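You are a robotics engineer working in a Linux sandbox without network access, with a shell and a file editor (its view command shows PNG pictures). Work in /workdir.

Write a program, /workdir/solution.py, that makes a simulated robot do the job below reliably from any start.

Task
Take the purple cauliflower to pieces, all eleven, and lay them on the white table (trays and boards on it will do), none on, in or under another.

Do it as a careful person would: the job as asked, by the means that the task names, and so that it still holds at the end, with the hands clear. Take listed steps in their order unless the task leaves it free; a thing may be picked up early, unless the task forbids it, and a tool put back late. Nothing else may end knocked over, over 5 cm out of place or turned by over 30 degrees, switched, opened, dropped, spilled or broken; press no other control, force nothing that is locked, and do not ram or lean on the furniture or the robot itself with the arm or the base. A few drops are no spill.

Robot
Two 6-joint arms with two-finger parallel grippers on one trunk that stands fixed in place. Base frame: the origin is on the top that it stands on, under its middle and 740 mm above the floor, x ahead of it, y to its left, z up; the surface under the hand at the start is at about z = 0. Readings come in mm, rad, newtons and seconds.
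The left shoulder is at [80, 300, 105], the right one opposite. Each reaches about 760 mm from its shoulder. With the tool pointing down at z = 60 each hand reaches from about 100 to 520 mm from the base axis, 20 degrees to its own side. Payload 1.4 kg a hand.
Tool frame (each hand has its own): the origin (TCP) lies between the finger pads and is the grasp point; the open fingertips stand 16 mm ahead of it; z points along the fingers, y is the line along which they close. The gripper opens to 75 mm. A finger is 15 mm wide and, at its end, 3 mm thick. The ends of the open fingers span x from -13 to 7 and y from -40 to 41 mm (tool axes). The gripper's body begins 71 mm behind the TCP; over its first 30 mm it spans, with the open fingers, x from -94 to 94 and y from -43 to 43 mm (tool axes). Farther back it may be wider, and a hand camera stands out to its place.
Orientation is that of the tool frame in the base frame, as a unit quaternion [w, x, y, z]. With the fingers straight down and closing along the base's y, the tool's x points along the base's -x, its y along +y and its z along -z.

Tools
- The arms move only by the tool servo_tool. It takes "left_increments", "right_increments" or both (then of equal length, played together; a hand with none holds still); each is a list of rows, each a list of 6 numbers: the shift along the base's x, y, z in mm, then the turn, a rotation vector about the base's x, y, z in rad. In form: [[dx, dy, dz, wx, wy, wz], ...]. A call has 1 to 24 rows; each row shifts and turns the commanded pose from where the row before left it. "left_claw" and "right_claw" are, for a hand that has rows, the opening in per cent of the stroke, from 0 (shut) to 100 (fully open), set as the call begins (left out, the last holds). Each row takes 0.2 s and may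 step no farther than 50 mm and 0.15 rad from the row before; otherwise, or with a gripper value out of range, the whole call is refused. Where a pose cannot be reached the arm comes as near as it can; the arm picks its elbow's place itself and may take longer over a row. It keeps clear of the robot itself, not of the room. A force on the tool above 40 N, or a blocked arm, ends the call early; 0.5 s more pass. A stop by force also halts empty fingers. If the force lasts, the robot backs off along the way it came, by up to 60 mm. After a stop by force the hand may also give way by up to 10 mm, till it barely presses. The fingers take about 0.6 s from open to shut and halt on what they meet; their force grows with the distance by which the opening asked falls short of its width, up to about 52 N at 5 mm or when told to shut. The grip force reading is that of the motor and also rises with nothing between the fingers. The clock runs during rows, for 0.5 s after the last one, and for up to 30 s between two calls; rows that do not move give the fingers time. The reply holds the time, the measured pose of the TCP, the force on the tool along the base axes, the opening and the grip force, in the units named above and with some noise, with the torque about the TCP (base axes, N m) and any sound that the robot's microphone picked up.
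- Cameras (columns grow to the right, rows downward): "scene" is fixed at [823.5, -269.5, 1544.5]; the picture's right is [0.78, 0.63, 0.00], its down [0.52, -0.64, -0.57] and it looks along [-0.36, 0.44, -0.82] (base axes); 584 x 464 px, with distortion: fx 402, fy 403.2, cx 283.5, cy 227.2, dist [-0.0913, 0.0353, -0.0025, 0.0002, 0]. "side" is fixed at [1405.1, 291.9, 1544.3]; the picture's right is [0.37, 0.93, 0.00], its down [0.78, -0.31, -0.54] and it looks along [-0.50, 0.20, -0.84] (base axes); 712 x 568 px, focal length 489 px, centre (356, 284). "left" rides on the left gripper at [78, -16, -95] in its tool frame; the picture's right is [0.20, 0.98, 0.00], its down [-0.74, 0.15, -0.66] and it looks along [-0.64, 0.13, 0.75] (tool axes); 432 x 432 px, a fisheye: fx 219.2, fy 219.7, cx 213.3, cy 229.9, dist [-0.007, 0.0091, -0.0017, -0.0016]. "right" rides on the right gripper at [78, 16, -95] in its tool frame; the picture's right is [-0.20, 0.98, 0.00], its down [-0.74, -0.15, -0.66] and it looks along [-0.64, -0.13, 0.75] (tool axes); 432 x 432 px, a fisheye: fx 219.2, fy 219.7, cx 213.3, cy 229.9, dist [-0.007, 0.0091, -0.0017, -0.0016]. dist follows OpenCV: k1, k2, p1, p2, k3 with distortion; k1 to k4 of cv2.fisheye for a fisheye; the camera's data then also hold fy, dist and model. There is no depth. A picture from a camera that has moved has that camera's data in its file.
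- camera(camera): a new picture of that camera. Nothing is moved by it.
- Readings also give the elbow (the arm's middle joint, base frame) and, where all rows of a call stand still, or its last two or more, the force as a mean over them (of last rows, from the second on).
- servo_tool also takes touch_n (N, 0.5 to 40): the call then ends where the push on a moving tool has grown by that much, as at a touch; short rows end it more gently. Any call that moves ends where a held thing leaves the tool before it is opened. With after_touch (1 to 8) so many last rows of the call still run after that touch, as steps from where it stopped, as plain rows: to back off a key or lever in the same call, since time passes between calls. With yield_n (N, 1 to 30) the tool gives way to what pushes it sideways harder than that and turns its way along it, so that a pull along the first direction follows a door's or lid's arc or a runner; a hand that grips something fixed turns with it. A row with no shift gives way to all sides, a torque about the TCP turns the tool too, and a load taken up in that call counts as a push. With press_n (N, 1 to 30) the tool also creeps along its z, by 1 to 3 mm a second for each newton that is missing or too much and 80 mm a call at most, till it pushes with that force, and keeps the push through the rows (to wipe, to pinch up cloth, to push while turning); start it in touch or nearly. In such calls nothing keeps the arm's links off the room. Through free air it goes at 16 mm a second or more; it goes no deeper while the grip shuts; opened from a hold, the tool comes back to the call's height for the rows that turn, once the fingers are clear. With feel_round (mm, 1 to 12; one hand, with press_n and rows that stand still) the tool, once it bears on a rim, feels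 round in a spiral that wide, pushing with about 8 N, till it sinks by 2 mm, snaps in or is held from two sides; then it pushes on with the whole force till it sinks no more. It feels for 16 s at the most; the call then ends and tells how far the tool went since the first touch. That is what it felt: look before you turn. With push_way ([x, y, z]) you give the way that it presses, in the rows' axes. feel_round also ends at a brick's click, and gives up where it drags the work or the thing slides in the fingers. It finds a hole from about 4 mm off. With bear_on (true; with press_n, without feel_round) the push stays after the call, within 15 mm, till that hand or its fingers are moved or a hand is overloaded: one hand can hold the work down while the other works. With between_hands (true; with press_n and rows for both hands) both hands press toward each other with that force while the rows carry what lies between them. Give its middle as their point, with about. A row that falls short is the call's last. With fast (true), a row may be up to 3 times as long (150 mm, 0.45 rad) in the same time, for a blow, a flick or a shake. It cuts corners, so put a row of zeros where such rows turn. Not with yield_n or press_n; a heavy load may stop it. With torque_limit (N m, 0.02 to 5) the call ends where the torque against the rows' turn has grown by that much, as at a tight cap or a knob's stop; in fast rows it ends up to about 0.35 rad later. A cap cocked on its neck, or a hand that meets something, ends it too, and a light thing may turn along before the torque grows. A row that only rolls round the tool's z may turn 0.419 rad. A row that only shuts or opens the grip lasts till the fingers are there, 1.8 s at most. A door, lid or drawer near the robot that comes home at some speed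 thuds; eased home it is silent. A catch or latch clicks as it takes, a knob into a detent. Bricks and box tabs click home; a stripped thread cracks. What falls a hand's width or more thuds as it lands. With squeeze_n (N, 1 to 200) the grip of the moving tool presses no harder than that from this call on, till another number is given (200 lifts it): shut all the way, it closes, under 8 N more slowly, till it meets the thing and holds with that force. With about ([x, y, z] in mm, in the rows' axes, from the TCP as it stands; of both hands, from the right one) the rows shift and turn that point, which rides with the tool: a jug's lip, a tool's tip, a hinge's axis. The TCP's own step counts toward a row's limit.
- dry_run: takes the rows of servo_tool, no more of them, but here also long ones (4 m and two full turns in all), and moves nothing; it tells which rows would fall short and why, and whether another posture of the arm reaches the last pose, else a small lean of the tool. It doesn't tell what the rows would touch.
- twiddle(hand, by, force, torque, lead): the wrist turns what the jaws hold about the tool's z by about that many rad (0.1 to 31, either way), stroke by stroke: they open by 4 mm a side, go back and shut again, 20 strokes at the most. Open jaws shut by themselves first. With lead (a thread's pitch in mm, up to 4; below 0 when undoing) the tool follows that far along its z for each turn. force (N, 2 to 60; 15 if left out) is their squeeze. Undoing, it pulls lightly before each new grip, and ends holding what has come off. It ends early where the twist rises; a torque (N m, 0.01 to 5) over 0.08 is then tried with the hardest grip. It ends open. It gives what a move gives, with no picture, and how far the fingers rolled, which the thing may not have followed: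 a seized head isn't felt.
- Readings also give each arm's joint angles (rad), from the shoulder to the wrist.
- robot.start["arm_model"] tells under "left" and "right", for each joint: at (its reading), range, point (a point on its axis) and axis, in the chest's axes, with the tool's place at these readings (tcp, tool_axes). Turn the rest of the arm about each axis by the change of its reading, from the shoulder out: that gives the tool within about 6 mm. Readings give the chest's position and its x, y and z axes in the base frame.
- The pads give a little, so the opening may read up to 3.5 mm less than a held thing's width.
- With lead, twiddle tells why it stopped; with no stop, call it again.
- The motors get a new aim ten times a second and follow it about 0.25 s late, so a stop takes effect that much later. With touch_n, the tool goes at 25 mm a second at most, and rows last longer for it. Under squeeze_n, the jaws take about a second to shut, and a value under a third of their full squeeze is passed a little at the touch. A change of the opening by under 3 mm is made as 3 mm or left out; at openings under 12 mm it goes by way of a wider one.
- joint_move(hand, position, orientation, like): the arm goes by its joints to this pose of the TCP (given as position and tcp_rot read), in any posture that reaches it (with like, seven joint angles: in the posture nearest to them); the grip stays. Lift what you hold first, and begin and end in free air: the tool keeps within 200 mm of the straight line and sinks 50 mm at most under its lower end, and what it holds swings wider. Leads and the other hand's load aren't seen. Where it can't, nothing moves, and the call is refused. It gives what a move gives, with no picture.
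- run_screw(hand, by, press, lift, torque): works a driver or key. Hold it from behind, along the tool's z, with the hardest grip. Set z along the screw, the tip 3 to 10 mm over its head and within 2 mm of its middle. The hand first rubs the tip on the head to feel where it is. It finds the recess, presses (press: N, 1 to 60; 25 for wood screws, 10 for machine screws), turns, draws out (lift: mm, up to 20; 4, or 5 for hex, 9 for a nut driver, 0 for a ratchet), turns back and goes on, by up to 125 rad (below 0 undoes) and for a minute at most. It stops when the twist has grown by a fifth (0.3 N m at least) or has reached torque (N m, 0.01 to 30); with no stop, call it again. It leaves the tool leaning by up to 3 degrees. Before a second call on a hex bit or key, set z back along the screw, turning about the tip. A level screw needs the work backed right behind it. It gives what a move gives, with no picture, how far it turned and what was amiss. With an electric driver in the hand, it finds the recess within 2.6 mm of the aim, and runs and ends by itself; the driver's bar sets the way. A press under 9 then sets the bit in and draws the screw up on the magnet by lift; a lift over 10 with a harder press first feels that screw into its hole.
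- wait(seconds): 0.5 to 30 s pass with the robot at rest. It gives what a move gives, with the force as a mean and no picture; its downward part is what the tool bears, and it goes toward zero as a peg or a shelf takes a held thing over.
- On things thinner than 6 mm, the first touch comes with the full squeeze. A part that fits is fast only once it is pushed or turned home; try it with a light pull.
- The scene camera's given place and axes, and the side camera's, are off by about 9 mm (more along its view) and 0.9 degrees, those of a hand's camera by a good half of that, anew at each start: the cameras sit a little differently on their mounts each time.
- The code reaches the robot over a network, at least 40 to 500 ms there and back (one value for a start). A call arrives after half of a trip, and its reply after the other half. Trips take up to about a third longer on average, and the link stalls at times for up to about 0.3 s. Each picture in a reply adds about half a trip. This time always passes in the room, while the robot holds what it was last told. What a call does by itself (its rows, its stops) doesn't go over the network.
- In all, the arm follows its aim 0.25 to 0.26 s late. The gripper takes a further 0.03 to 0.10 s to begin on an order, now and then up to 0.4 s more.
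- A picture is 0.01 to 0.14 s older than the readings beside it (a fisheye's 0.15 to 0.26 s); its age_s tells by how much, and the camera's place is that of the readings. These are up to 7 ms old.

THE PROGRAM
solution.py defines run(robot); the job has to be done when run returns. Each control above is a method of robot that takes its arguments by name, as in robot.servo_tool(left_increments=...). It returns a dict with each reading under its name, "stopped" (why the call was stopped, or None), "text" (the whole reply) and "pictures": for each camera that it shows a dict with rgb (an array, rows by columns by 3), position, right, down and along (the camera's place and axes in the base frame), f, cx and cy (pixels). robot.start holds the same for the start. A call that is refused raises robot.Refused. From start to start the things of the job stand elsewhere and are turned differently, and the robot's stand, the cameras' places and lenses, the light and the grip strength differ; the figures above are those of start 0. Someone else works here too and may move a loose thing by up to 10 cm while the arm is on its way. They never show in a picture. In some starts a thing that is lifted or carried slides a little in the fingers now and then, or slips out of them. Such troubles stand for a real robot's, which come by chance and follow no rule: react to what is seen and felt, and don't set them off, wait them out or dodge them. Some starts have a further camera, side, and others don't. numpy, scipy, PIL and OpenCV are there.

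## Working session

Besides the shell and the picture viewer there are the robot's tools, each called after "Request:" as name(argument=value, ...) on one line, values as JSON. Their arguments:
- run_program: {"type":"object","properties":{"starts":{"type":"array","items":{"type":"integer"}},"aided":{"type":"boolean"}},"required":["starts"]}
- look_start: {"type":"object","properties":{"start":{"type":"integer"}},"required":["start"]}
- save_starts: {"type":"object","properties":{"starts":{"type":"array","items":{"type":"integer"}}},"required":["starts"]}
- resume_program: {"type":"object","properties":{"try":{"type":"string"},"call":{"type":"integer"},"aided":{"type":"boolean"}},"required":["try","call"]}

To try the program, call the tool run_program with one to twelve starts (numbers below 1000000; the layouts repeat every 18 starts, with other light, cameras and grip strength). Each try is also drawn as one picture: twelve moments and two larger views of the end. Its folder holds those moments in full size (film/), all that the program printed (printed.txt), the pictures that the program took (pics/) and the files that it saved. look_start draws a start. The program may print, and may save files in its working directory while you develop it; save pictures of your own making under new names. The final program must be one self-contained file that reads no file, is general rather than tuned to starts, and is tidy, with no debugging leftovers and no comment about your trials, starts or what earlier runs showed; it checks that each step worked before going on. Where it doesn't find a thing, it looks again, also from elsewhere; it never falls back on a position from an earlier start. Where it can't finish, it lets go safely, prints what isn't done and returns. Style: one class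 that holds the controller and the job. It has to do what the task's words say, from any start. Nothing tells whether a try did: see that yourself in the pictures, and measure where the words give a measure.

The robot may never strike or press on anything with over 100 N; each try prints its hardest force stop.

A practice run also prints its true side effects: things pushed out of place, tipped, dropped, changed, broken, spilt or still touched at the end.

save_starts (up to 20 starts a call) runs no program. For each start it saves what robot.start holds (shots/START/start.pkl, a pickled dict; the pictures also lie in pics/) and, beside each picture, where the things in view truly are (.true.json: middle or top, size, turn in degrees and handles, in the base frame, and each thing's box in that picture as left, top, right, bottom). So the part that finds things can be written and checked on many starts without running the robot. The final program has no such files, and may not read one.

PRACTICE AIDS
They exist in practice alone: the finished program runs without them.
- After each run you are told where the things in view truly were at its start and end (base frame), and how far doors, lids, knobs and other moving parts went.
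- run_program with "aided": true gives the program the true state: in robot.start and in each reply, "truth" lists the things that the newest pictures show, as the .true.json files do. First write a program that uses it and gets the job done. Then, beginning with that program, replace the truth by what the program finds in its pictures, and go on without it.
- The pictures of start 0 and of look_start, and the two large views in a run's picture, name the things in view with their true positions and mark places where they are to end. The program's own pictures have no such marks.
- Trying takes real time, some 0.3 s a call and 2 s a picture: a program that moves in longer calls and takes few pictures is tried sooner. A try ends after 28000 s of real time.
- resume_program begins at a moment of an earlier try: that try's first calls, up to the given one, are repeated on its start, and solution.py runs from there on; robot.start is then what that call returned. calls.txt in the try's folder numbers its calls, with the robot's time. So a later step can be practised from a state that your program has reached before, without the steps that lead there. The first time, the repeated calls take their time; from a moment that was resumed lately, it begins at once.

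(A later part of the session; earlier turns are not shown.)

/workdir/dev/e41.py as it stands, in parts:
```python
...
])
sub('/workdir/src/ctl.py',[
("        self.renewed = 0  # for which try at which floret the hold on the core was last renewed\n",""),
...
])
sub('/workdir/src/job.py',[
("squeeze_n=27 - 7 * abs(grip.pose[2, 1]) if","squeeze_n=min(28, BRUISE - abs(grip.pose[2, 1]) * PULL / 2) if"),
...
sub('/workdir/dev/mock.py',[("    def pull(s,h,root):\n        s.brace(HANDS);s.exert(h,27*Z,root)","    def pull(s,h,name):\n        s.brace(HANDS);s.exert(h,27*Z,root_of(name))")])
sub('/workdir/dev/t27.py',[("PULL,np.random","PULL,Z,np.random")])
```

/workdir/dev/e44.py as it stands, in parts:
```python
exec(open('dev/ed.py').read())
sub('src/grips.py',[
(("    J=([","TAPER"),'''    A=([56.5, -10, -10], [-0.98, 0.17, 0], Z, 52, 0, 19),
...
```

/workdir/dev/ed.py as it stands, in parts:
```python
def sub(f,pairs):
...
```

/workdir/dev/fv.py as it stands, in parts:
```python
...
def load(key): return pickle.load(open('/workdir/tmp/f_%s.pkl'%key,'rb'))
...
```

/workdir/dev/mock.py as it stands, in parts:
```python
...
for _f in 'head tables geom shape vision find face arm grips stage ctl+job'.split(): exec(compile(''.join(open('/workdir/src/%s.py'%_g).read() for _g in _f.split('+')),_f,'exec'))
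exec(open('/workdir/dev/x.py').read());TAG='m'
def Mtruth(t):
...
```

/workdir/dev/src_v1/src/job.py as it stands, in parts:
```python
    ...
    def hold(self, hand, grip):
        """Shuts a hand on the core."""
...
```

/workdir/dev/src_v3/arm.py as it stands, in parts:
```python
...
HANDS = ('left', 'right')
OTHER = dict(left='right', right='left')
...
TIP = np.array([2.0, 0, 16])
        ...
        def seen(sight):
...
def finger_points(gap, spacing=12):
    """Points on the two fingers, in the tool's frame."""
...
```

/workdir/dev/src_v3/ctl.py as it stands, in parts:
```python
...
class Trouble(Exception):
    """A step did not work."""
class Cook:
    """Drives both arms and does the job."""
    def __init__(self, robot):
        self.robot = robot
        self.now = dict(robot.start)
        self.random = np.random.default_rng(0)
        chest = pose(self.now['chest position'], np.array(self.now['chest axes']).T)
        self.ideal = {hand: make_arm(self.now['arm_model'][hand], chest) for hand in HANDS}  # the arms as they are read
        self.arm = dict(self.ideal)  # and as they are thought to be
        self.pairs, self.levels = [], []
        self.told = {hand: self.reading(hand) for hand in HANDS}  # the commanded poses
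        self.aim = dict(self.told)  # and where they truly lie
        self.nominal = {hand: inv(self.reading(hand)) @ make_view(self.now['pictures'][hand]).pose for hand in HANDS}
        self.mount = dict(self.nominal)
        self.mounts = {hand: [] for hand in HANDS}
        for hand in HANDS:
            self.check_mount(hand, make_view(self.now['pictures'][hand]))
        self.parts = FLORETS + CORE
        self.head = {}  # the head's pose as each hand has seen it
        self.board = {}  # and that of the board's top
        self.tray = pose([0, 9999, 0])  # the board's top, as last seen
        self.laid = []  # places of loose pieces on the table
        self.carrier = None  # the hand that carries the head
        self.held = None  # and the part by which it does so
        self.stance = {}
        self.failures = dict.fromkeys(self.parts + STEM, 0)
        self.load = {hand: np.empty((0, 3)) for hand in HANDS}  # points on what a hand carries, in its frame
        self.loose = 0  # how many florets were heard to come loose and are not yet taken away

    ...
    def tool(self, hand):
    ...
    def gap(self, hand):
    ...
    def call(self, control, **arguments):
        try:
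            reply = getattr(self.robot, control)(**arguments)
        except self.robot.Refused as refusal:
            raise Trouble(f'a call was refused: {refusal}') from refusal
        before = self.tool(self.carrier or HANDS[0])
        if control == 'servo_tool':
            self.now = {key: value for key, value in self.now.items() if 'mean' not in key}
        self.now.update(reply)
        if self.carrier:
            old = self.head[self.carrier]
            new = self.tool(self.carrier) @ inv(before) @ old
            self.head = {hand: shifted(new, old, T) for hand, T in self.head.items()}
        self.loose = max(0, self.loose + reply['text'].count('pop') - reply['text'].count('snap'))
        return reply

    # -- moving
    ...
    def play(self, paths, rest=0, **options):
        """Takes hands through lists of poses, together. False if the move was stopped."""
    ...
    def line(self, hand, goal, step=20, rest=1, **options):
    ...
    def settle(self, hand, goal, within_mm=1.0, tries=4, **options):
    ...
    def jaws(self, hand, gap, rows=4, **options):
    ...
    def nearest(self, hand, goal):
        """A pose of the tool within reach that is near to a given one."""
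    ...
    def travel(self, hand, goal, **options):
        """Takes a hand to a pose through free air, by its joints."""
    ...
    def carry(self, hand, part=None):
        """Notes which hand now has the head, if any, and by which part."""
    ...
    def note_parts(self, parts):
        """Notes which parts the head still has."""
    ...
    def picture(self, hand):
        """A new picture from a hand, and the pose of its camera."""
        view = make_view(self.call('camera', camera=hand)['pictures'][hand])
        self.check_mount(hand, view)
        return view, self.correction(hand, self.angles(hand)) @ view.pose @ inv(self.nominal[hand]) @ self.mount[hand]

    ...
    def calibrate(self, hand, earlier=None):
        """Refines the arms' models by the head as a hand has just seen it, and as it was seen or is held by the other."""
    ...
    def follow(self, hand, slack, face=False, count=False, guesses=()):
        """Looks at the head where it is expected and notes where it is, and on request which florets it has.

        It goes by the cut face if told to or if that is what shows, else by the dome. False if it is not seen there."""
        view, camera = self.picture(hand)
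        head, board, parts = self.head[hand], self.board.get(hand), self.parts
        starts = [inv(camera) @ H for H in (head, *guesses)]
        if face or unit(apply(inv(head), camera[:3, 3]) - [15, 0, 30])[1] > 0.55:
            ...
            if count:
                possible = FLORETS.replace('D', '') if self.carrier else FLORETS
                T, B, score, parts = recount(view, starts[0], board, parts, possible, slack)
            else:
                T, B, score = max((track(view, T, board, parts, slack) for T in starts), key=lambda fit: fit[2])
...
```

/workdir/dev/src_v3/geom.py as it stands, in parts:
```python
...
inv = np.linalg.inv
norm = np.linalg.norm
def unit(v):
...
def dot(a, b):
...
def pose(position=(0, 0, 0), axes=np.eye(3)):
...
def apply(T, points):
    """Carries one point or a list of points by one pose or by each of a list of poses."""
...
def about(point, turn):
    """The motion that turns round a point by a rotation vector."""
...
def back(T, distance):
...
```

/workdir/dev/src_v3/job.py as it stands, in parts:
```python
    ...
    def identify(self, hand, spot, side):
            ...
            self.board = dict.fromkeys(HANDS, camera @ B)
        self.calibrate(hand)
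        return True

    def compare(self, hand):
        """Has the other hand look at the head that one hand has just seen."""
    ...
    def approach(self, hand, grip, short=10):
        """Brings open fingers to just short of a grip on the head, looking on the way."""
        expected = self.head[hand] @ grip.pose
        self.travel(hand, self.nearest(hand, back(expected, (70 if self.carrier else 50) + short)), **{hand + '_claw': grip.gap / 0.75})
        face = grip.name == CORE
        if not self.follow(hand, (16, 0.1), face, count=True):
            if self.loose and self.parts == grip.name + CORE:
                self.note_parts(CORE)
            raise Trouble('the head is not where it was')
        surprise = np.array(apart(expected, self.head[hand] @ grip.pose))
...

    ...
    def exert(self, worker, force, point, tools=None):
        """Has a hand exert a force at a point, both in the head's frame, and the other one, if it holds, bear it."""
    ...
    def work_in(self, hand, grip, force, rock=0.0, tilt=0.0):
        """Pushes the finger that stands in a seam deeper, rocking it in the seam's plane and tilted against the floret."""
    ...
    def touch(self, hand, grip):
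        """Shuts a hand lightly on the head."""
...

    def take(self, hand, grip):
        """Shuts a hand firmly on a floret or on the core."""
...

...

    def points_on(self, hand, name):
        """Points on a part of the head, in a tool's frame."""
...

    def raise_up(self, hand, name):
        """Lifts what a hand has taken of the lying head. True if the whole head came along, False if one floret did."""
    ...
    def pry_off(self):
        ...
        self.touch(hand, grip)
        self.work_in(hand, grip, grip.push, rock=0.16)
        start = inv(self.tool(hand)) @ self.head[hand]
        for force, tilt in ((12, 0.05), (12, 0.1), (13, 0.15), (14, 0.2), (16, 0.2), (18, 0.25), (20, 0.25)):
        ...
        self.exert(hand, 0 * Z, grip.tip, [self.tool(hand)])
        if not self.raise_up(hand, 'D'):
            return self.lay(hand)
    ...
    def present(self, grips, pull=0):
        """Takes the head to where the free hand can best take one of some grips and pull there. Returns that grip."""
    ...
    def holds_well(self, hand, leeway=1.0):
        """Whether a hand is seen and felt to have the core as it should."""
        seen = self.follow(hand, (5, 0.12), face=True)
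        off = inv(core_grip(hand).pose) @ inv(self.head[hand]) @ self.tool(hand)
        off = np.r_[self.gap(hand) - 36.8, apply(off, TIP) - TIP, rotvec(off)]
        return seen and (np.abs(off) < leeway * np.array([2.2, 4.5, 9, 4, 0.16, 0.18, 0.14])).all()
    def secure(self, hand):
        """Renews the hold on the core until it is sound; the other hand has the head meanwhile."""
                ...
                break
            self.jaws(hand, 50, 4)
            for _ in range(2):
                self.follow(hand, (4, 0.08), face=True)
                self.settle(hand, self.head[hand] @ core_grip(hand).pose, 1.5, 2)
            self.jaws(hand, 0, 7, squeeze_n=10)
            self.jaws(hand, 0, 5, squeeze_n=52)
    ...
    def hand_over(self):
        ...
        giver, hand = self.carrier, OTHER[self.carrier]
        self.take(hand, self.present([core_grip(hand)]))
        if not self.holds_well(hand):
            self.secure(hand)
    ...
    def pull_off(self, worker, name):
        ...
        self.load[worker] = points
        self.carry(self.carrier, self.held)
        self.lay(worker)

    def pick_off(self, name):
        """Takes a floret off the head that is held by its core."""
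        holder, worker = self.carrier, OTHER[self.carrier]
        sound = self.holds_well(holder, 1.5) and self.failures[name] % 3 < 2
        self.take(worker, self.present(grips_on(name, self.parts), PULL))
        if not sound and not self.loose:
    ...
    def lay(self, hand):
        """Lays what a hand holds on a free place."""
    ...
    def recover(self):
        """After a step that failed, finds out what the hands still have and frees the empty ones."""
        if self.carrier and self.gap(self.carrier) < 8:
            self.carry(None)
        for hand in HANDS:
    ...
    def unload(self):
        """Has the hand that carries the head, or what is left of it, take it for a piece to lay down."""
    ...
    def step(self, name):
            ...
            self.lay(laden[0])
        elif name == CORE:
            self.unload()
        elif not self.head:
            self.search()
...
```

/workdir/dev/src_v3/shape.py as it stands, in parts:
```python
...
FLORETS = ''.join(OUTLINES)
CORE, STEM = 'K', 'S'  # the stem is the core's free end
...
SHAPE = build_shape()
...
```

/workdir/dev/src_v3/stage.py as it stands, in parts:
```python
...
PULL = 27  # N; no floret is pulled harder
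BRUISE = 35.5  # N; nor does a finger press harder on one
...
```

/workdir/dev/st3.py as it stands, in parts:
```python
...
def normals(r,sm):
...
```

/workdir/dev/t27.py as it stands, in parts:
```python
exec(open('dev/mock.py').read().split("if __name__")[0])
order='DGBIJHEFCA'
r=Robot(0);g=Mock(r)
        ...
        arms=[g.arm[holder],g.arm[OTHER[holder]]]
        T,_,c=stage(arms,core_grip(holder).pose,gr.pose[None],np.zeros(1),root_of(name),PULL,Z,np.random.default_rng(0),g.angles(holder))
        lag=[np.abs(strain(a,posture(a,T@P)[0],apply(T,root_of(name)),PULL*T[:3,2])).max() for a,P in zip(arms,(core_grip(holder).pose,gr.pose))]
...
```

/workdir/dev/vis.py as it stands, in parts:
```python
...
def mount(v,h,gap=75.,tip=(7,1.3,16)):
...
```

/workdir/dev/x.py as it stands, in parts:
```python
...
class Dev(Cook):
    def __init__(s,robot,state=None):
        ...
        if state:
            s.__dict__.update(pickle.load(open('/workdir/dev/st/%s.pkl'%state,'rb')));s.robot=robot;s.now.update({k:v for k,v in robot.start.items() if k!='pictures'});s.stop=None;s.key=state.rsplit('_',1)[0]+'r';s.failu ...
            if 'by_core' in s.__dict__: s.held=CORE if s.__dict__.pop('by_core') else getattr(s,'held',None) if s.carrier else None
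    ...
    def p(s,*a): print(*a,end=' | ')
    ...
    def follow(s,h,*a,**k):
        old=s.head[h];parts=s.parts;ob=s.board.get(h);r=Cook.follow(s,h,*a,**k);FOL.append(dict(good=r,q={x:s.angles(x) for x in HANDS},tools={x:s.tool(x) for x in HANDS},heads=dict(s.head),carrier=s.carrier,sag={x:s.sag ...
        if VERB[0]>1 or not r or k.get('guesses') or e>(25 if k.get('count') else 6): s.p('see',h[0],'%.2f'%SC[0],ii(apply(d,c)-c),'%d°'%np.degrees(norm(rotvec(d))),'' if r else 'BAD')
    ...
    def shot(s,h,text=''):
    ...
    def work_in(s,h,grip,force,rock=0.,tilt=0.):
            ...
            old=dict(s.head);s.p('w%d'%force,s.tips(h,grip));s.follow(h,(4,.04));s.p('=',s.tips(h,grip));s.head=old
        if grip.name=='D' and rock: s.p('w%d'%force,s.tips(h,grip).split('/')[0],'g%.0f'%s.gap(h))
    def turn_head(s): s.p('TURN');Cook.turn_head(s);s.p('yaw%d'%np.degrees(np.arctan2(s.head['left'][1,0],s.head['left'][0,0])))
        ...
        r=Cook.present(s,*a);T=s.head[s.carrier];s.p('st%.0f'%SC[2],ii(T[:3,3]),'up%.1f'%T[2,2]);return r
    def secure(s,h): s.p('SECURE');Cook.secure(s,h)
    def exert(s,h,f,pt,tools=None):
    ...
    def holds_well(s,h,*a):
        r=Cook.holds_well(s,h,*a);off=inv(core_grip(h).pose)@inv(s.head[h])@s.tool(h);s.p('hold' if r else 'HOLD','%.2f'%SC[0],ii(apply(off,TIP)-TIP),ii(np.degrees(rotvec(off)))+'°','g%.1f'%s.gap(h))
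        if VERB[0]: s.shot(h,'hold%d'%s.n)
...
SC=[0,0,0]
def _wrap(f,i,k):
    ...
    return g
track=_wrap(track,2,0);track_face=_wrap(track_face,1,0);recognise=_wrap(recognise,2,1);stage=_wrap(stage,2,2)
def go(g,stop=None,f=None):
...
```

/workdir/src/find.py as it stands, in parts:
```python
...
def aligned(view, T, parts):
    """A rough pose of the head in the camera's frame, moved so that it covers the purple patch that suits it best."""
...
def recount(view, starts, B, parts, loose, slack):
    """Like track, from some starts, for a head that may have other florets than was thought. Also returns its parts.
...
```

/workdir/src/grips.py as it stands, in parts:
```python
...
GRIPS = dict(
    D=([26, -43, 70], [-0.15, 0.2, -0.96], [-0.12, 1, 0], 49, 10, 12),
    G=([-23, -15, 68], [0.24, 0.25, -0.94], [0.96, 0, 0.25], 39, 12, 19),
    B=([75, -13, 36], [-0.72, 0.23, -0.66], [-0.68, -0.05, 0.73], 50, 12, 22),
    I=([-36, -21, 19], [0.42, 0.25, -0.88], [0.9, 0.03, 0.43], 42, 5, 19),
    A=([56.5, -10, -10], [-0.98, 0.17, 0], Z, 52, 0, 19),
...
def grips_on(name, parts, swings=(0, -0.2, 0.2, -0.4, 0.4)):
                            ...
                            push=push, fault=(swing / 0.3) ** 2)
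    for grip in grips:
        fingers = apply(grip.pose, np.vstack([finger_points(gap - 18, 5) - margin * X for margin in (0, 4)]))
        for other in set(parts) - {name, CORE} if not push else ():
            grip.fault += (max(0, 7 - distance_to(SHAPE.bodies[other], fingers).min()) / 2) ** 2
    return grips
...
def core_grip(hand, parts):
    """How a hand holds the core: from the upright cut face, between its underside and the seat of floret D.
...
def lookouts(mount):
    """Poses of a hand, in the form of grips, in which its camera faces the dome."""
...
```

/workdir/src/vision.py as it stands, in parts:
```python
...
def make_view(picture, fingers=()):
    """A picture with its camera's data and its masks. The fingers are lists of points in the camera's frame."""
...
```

```bash
cd /workdir && cat > dev/e45.py <<'E'
exec(open('dev/ed.py').read())
sub('src/grips.py',[
("""    for grip in grips:
        fingers =""","""    dome = np.isin(SHAPE.owner, list(parts))
    for grip in grips:
        in_view = dot(unit(apply(grip.pose, [78, 0, -140]) - SHAPE.cells[dome]), SHAPE.normals[dome]).clip(0).sum()
        grip.fault += (max(0, 350 - in_view) / 90) ** 2
        fingers ="""),
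("(max(0, 7 - distance_to","(max(0, 6 - distance_to"),
])
sub('dev/t27.py',[("order='DGBIJHEFCA'","order=''.join(GRIPS)"),("core_grip(holder)","core_grip(holder,parts)"),("        arms=","        if gr.fault>12: continue\n        arms=")])
sub('src/ctl.py',[
("        self.loose = 0  # how","        self.hold = None  # the grip in which the core was last taken\n        self.doubt = False  # whether the head may have other florets than is thought\n        self.loose = 0  # how"),
("        return reply\n","        self.doubt |= 'thud' in reply['text']\n        return reply\n"),
("""        view = make_view(self.call('camera', camera=hand)['pictures'][hand])
""","""        picture = self.call('camera', camera=hand)['pictures'][hand]
        view = make_view(picture, np.split(apply(inv(self.mount[hand]), finger_points(self.gap(hand))), 2))
"""),
("""                possible = FLORETS.replace('D', '') if self.carrier else FLORETS
                T, B, score, parts = recount(view, starts[0], board, parts, possible, slack)
""","""                moved = [] if self.carrier else [aligned(view, starts[0], parts)]
                T, B, score, parts = recount(view, starts + moved, board, parts, self.loose, slack)
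                if parts == CORE and self.held == CORE:
                    self.note_parts(parts)
                    return True
"""),
])
sub('src/job.py',[
("""            if self.loose and self.parts == grip.name + CORE:
                self.note_parts(CORE)
""",""),
("""        self.calibrate(hand)
        if grip.name not in self.parts + STEM or (surprise > [55, 0.35]).any():
            raise Trouble('the head is not as it was')
""","""        if self.parts != parts or (surprise > [55, 0.35]).any():
            raise Trouble('the head is not as it was')
        self.calibrate(hand)
"""),
("        expected = self.head[hand] @ grip.pose\n","        expected, parts = self.head[hand] @ grip.pose, self.parts\n"),
(("    def take(","    def points_on("),'''    def pry(self, hand, grip):
        """Wedges the finger that stands in a seam deeper and deeper, until a floret comes loose.

        Returns how far that has pushed the head along."""
        self.work_in(hand, grip, grip.push, rock=0.16)
        start, slid = inv(self.tool(hand)) @ self.head[hand], 0 * Z
        for force, tilt in ((12, 0.05), (12, 0.1), (13, 0.15), (14, 0.2), (16, 0.2), (18, 0.25), (20, 0.25))[:4 if self.carrier else 7]:
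            if self.loose or self.gap(hand) < 12 or norm(slid) > 55:
                break
            if force > 14:
                self.work_in(hand, grip, 3, tilt=tilt)
                self.jaws(hand, self.gap(hand) + 8, 4)
            self.jaws(hand, 0, 5 if force > 14 else 1, squeeze_n=7)
            self.work_in(hand, grip, force, rock=0.18, tilt=tilt)
            slid = (apply(self.tool(hand) @ start, grip.tip) - apply(self.head[hand], grip.tip + 7 * Y)) * [1, 1, 0]
        self.exert(hand, 0 * Z, grip.tip, [self.head[hand] @ inv(self.stance[hand].head) @ self.tool(hand)])
        return slid

    def take(self, hand, grip):
        """Shuts a hand firmly on a floret or on the core."""
        self.touch(hand, grip)
        if grip.name == 'B' and self.carrier:
            self.pry(hand, grip)
        elif grip.push:
            if grip.push > 5:
                self.work_in(hand, grip, grip.push, rock=0.14)
            self.jaws(hand, 0, 4, squeeze_n=17)
            self.work_in(hand, grip, 0)
        else:
            self.jaws(hand, 0, 4, squeeze_n=17)
        self.jaws(hand, 0, 6, squeeze_n=min(28, BRUISE - abs(grip.pose[2, 1]) * PULL / 2) if grip.name in FLORETS else 52)
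        pulling = self.held == CORE and not self.loose
        if self.gap(hand) < (GRIPS[grip.name][-1] - self.failures[grip.name] if pulling else 12):
            raise Trouble('the grip is too shallow')

    def let_go(self, hand):
        """Opens a hand and draws it back, rocking it at first so that a finger in a seam drags nothing along."""
        self.jaws(hand, self.gap(hand) + 14, 4)
        self.load[hand] = np.empty((0, 3))
        self.play({hand: [back(self.aim[hand], 1.5 * i) @ about(TIP, 0.13 * np.sin(i * np.pi / 2) * Y) for i in range(1, 13)]})
        self.line(hand, back(self.aim[hand], 40), 12)

'''),
(("        self.work_in(hand, grip, grip.push, rock=0.16)\n        start = inv","        if not self.raise_up(hand, 'D')"),
"""        self.head = dict.fromkeys(HANDS, pose(self.pry(hand, grip)) @ self.head[hand])
        self.jaws(hand, 0, 6, squeeze_n=12)
"""),
("""        off = inv(core_grip(hand).pose) @ inv(self.head[hand]) @ self.tool(hand)
""","""        off = inv(self.hold.pose) @ inv(self.head[hand]) @ self.tool(hand)
"""),
("""            self.jaws(hand, 50, 4)
            for _ in range(2):
                self.follow(hand, (4, 0.08), face=True)
                self.settle(hand, self.head[hand] @ core_grip(hand).pose, 1.5, 2)
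""","""            self.hold = core_grip(hand, self.parts)
            self.jaws(hand, 50, 4)
            for _ in range(2):
                self.follow(hand, (4, 0.08), face=True)
                self.settle(hand, self.head[hand] @ self.hold.pose, 1.5, 2)
"""),
("        self.take(hand, self.present([core_grip(hand)]))\n","        self.hold = core_grip(hand, self.parts)\n        self.take(hand, self.present([self.hold]))\n"),
("""        self.carry(self.carrier, self.held)
        self.lay(worker)
""","""        self.carry(self.carrier, self.held)
        self.doubt |= self.loose > 0 or self.parts == CORE
        self.lay(worker)

    def inspect(self):
        """Has the free hand look which florets the held head still has."""
        free = OTHER[self.carrier]
        self.holds_well(self.carrier)
        lookout = self.present(lookouts(self.nominal[free]))
        self.travel(free, self.nearest(free, self.head[free] @ lookout.pose), **{free + '_claw': 100})
        self.follow(free, (14, 0.1), count=True)
        self.doubt = False
"""),
("""        sound = self.holds_well(holder, 1.5) and self.failures[name] % 3 < 2
""","""        sound = self.holds_well(holder, 1.8) and self.failures[name] % 3 < 2
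        sound &= GRIPS[name][4] > 0 or self.hold.depth == core_grip(holder, self.parts).depth
"""),
("""        elif name == CORE:
            self.unload()
""","""        elif self.held == CORE and self.doubt:
            self.inspect()
        elif name == CORE:
            self.unload()
"""),
("""        if self.carrier and self.gap(self.carrier) < 8:
""","""        self.doubt = True
        if self.carrier and self.gap(self.carrier) < 8:
"""),
("        self.follow(hand, (16, 0.1), face, count=True):","        self.follow(hand, (14, 0.1), face, count=True):") if 0 else ("(16, 0.1), face","(14, 0.1), face"),
])
sub('dev/x.py',[("inv(core_grip(h).pose)","inv(s.hold.pose)"),
("s.__dict__.setdefault('renewed',0)","s.__dict__.setdefault('doubt',False);s.__dict__.setdefault('hold',core_grip(s.carrier or 'left',''))"),
("    def secure(s,h)","    def inspect(s): s.p('INSPECT');Cook.inspect(s);s.p('%.2f'%SC[0]);s.shot(OTHER[s.carrier],'insp%d'%s.n)\n    def secure(s,h)"),
("if grip.name=='D' and rock:","if grip.name in 'DB' and rock:"),
("cam=s.seen[1],","cam=s.seen[1],gap=s.gap(h),"),
("track=_wrap(track,2,0);","track=_wrap(track,2,0);recount=_wrap(recount,2,0);"),
])
E
python dev/e45.py; (python dev/t27.py ACEFHJ left 0,-0.2,0.2 > tmp/a.txt & python dev/t27.py ACEFHJ right 0,-0.2,0.2 > tmp/b.txt; wait); cat tmp/a.txt tmp/b.txt
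```

```text
A left: A right:   File "/workdir/dev/e45.py", line 103
    ""","""        self.carry(self.carrier, self.held)
        ^^^^^^^^^^^^^^^^^^^^^^^^^^^^^^^^^^^^^^^^^^^^^^
SyntaxError: invalid syntax. Perhaps you forgot a comma?
Traceback (most recent call last):
  File "/workdir/dev/t27.py", line 10, in <module>
    T,_,c=stage(arms,core_grip(holder).pose,gr.pose[None],np.zeros(1),root_of(name),PULL,Z,np.random.default_rng(0),g.angles(holder))
                     ~~~~~~~~~^^^^^^^^
TypeError: core_grip() missing 1 required positional argument: 'parts'
Traceback (most recent call last):
  File "/workdir/dev/t27.py", line 10, in <module>
    T,_,c=stage(arms,core_grip(holder).pose,gr.pose[None],np.zeros(1),root_of(name),PULL,Z,np.random.default_rng(0),g.angles(holder))
                     ~~~~~~~~~^^^^^^^^
TypeError: core_grip() missing 1 required positional argument: 'parts'
```

```bash
cd /workdir && cat dev/e45.py
```

```text
exec(open('dev/ed.py').read())
sub('src/grips.py',[
("""    for grip in grips:
        fingers =""","""    dome = np.isin(SHAPE.owner, list(parts))
    for grip in grips:
        in_view = dot(unit(apply(grip.pose, [78, 0, -140]) - SHAPE.cells[dome]), SHAPE.normals[dome]).clip(0).sum()
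        grip.fault += (max(0, 350 - in_view) / 90) ** 2
        fingers ="""),
("(max(0, 7 - distance_to","(max(0, 6 - distance_to"),
])
sub('dev/t27.py',[("order='DGBIJHEFCA'","order=''.join(GRIPS)"),("core_grip(holder)","core_grip(holder,parts)"),("        arms=","        if gr.fault>12: continue\n        arms=")])
sub('src/ctl.py',[
("        self.loose = 0  # how","        self.hold = None  # the grip in which the core was last taken\n        self.doubt = False  # whether the head may have other florets than is thought\n        self.loose = 0  # how"),
("        return reply\n","        self.doubt |= 'thud' in reply['text']\n        return reply\n"),
("""        view = make_view(self.call('camera', camera=hand)['pictures'][hand])
""","""        picture = self.call('camera', camera=hand)['pictures'][hand]
        view = make_view(picture, np.split(apply(inv(self.mount[hand]), finger_points(self.gap(hand))), 2))
"""),
("""                possible = FLORETS.replace('D', '') if self.carrier else FLORETS
                T, B, score, parts = recount(view, starts[0], board, parts, possible, slack)
""","""                moved = [] if self.carrier else [aligned(view, starts[0], parts)]
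                T, B, score, parts = recount(view, starts + moved, board, parts, self.loose, slack)
                if parts == CORE and self.held == CORE:
                    self.note_parts(parts)
                    return True
"""),
])
sub('src/job.py',[
("""            if self.loose and self.parts == grip.name + CORE:
                self.note_parts(CORE)
""",""),
("""        self.calibrate(hand)
        if grip.name not in self.parts + STEM or (surprise > [55, 0.35]).any():
            raise Trouble('the head is not as it was')
""","""        if self.parts != parts or (surprise > [55, 0.35]).any():
            raise Trouble('the head is not as it was')
        self.calibrate(hand)
"""),
("        expected = self.head[hand] @ grip.pose\n","        expected, parts = self.head[hand] @ grip.pose, self.parts\n"),
(("    def take(","    def points_on("),'''    def pry(self, hand, grip):
        """Wedges the finger that stands in a seam deeper and deeper, until a floret comes loose.

        Returns how far that has pushed the head along."""
        self.work_in(hand, grip, grip.push, rock=0.16)
        start, slid = inv(self.tool(hand)) @ self.head[hand], 0 * Z
        for force, tilt in ((12, 0.05), (12, 0.1), (13, 0.15), (14, 0.2), (16, 0.2), (18, 0.25), (20, 0.25))[:4 if self.carrier else 7]:
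            if self.loose or self.gap(hand) < 12 or norm(slid) > 55:
                break
            if force > 14:
                self.work_in(hand, grip, 3, tilt=tilt)
                self.jaws(hand, self.gap(hand) + 8, 4)
            self.jaws(hand, 0, 5 if force > 14 else 1, squeeze_n=7)
            self.work_in(hand, grip, force, rock=0.18, tilt=tilt)
            slid = (apply(self.tool(hand) @ start, grip.tip) - apply(self.head[hand], grip.tip + 7 * Y)) * [1, 1, 0]
        self.exert(hand, 0 * Z, grip.tip, [self.head[hand] @ inv(self.stance[hand].head) @ self.tool(hand)])
        return slid

    def take(self, hand, grip):
        """Shuts a hand firmly on a floret or on the core."""
        self.touch(hand, grip)
        if grip.name == 'B' and self.carrier:
            self.pry(hand, grip)
        elif grip.push:
            if grip.push > 5:
                self.work_in(hand, grip, grip.push, rock=0.14)
            self.jaws(hand, 0, 4, squeeze_n=17)
            self.work_in(hand, grip, 0)
        else:
            self.jaws(hand, 0, 4, squeeze_n=17)
        self.jaws(hand, 0, 6, squeeze_n=min(28, BRUISE - abs(grip.pose[2, 1]) * PULL / 2) if grip.name in FLORETS else 52)
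        pulling = self.held == CORE and not self.loose
        if self.gap(hand) < (GRIPS[grip.name][-1] - self.failures[grip.name] if pulling else 12):
            raise Trouble('the grip is too shallow')

    def let_go(self, hand):
        """Opens a hand and draws it back, rocking it at first so that a finger in a seam drags nothing along."""
        self.jaws(hand, self.gap(hand) + 14, 4)
        self.load[hand] = np.empty((0, 3))
        self.play({hand: [back(self.aim[hand], 1.5 * i) @ about(TIP, 0.13 * np.sin(i * np.pi / 2) * Y) for i in range(1, 13)]})
        self.line(hand, back(self.aim[hand], 40), 12)

'''),
(("        self.work_in(hand, grip, grip.push, rock=0.16)\n        start = inv","        if not self.raise_up(hand, 'D')"),
"""        self.head = dict.fromkeys(HANDS, pose(self.pry(hand, grip)) @ self.head[hand])
        self.jaws(hand, 0, 6, squeeze_n=12)
"""),
("""        off = inv(core_grip(hand).pose) @ inv(self.head[hand]) @ self.tool(hand)
""","""        off = inv(self.hold.pose) @ inv(self.head[hand]) @ self.tool(hand)
"""),
("""            self.jaws(hand, 50, 4)
            for _ in range(2):
                self.follow(hand, (4, 0.08), face=True)
                self.settle(hand, self.head[hand] @ core_grip(hand).pose, 1.5, 2)
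""","""            self.hold = core_grip(hand, self.parts)
            self.jaws(hand, 50, 4)
            for _ in range(2):
                self.follow(hand, (4, 0.08), face=True)
                self.settle(hand, self.head[hand] @ self.hold.pose, 1.5, 2)
"""),
("        self.take(hand, self.present([core_grip(hand)]))\n","        self.hold = core_grip(hand, self.parts)\n        self.take(hand, self.present([self.hold]))\n"),
("""        self.carry(self.carrier, self.held)
        self.lay(worker)
""","""        self.carry(self.carrier, self.held)
        self.doubt |= self.loose > 0 or self.parts == CORE
        self.lay(worker)

    def inspect(self):
        """Has the free hand look which florets the held head still has."""
        free = OTHER[self.carrier]
        self.holds_well(self.carrier)
        lookout = self.present(lookouts(self.nominal[free]))
        self.travel(free, self.nearest(free, self.head[free] @ lookout.pose), **{free + '_claw': 100})
        self.follow(free, (14, 0.1), count=True)
        self.doubt = False
"""),
("""        sound = self.holds_well(holder, 1.5) and self.failures[name] % 3 < 2
""","""        sound = self.holds_well(holder, 1.8) and self.failures[name] % 3 < 2
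        sound &= GRIPS[name][4] > 0 or self.hold.depth == core_grip(holder, self.parts).depth
"""),
("""        elif name == CORE:
            self.unload()
""","""        elif self.held == CORE and self.doubt:
            self.inspect()
        elif name == CORE:
            self.unload()
"""),
("""        if self.carrier and self.gap(self.carrier) < 8:
""","""        self.doubt = True
        if self.carrier and self.gap(self.carrier) < 8:
"""),
("        self.follow(hand, (16, 0.1), face, count=True):","        self.follow(hand, (14, 0.1), face, count=True):") if 0 else ("(16, 0.1), face","(14, 0.1), face"),
])
sub('dev/x.py',[("inv(core_grip(h).pose)","inv(s.hold.pose)"),
("s.__dict__.setdefault('renewed',0)","s.__dict__.setdefault('doubt',False);s.__dict__.setdefault('hold',core_grip(s.carrier or 'left',''))"),
("    def secure(s,h)","    def inspect(s): s.p('INSPECT');Cook.inspect(s);s.p('%.2f'%SC[0]);s.shot(OTHER[s.carrier],'insp%d'%s.n)\n    def secure(s,h)"),
("if grip.name=='D' and rock:","if grip.name in 'DB' and rock:"),
("cam=s.seen[1],","cam=s.seen[1],gap=s.gap(h),"),
("track=_wrap(track,2,0);","track=_wrap(track,2,0);recount=_wrap(recount,2,0);"),
])
```

```bash
cd /workdir && wc -l src/* 2>/dev/null || (ls dev; wc -l dev/src/*)
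```

```text
  137 src/arm.py
  333 src/ctl.py
   89 src/face.py
  137 src/find.py
   74 src/geom.py
   85 src/grips.py
   13 src/head.py
  493 src/job.py
    4 src/run.py
   95 src/shape.py
   47 src/stage.py
   99 src/tables.py
  189 src/vision.py
 1795 total
```

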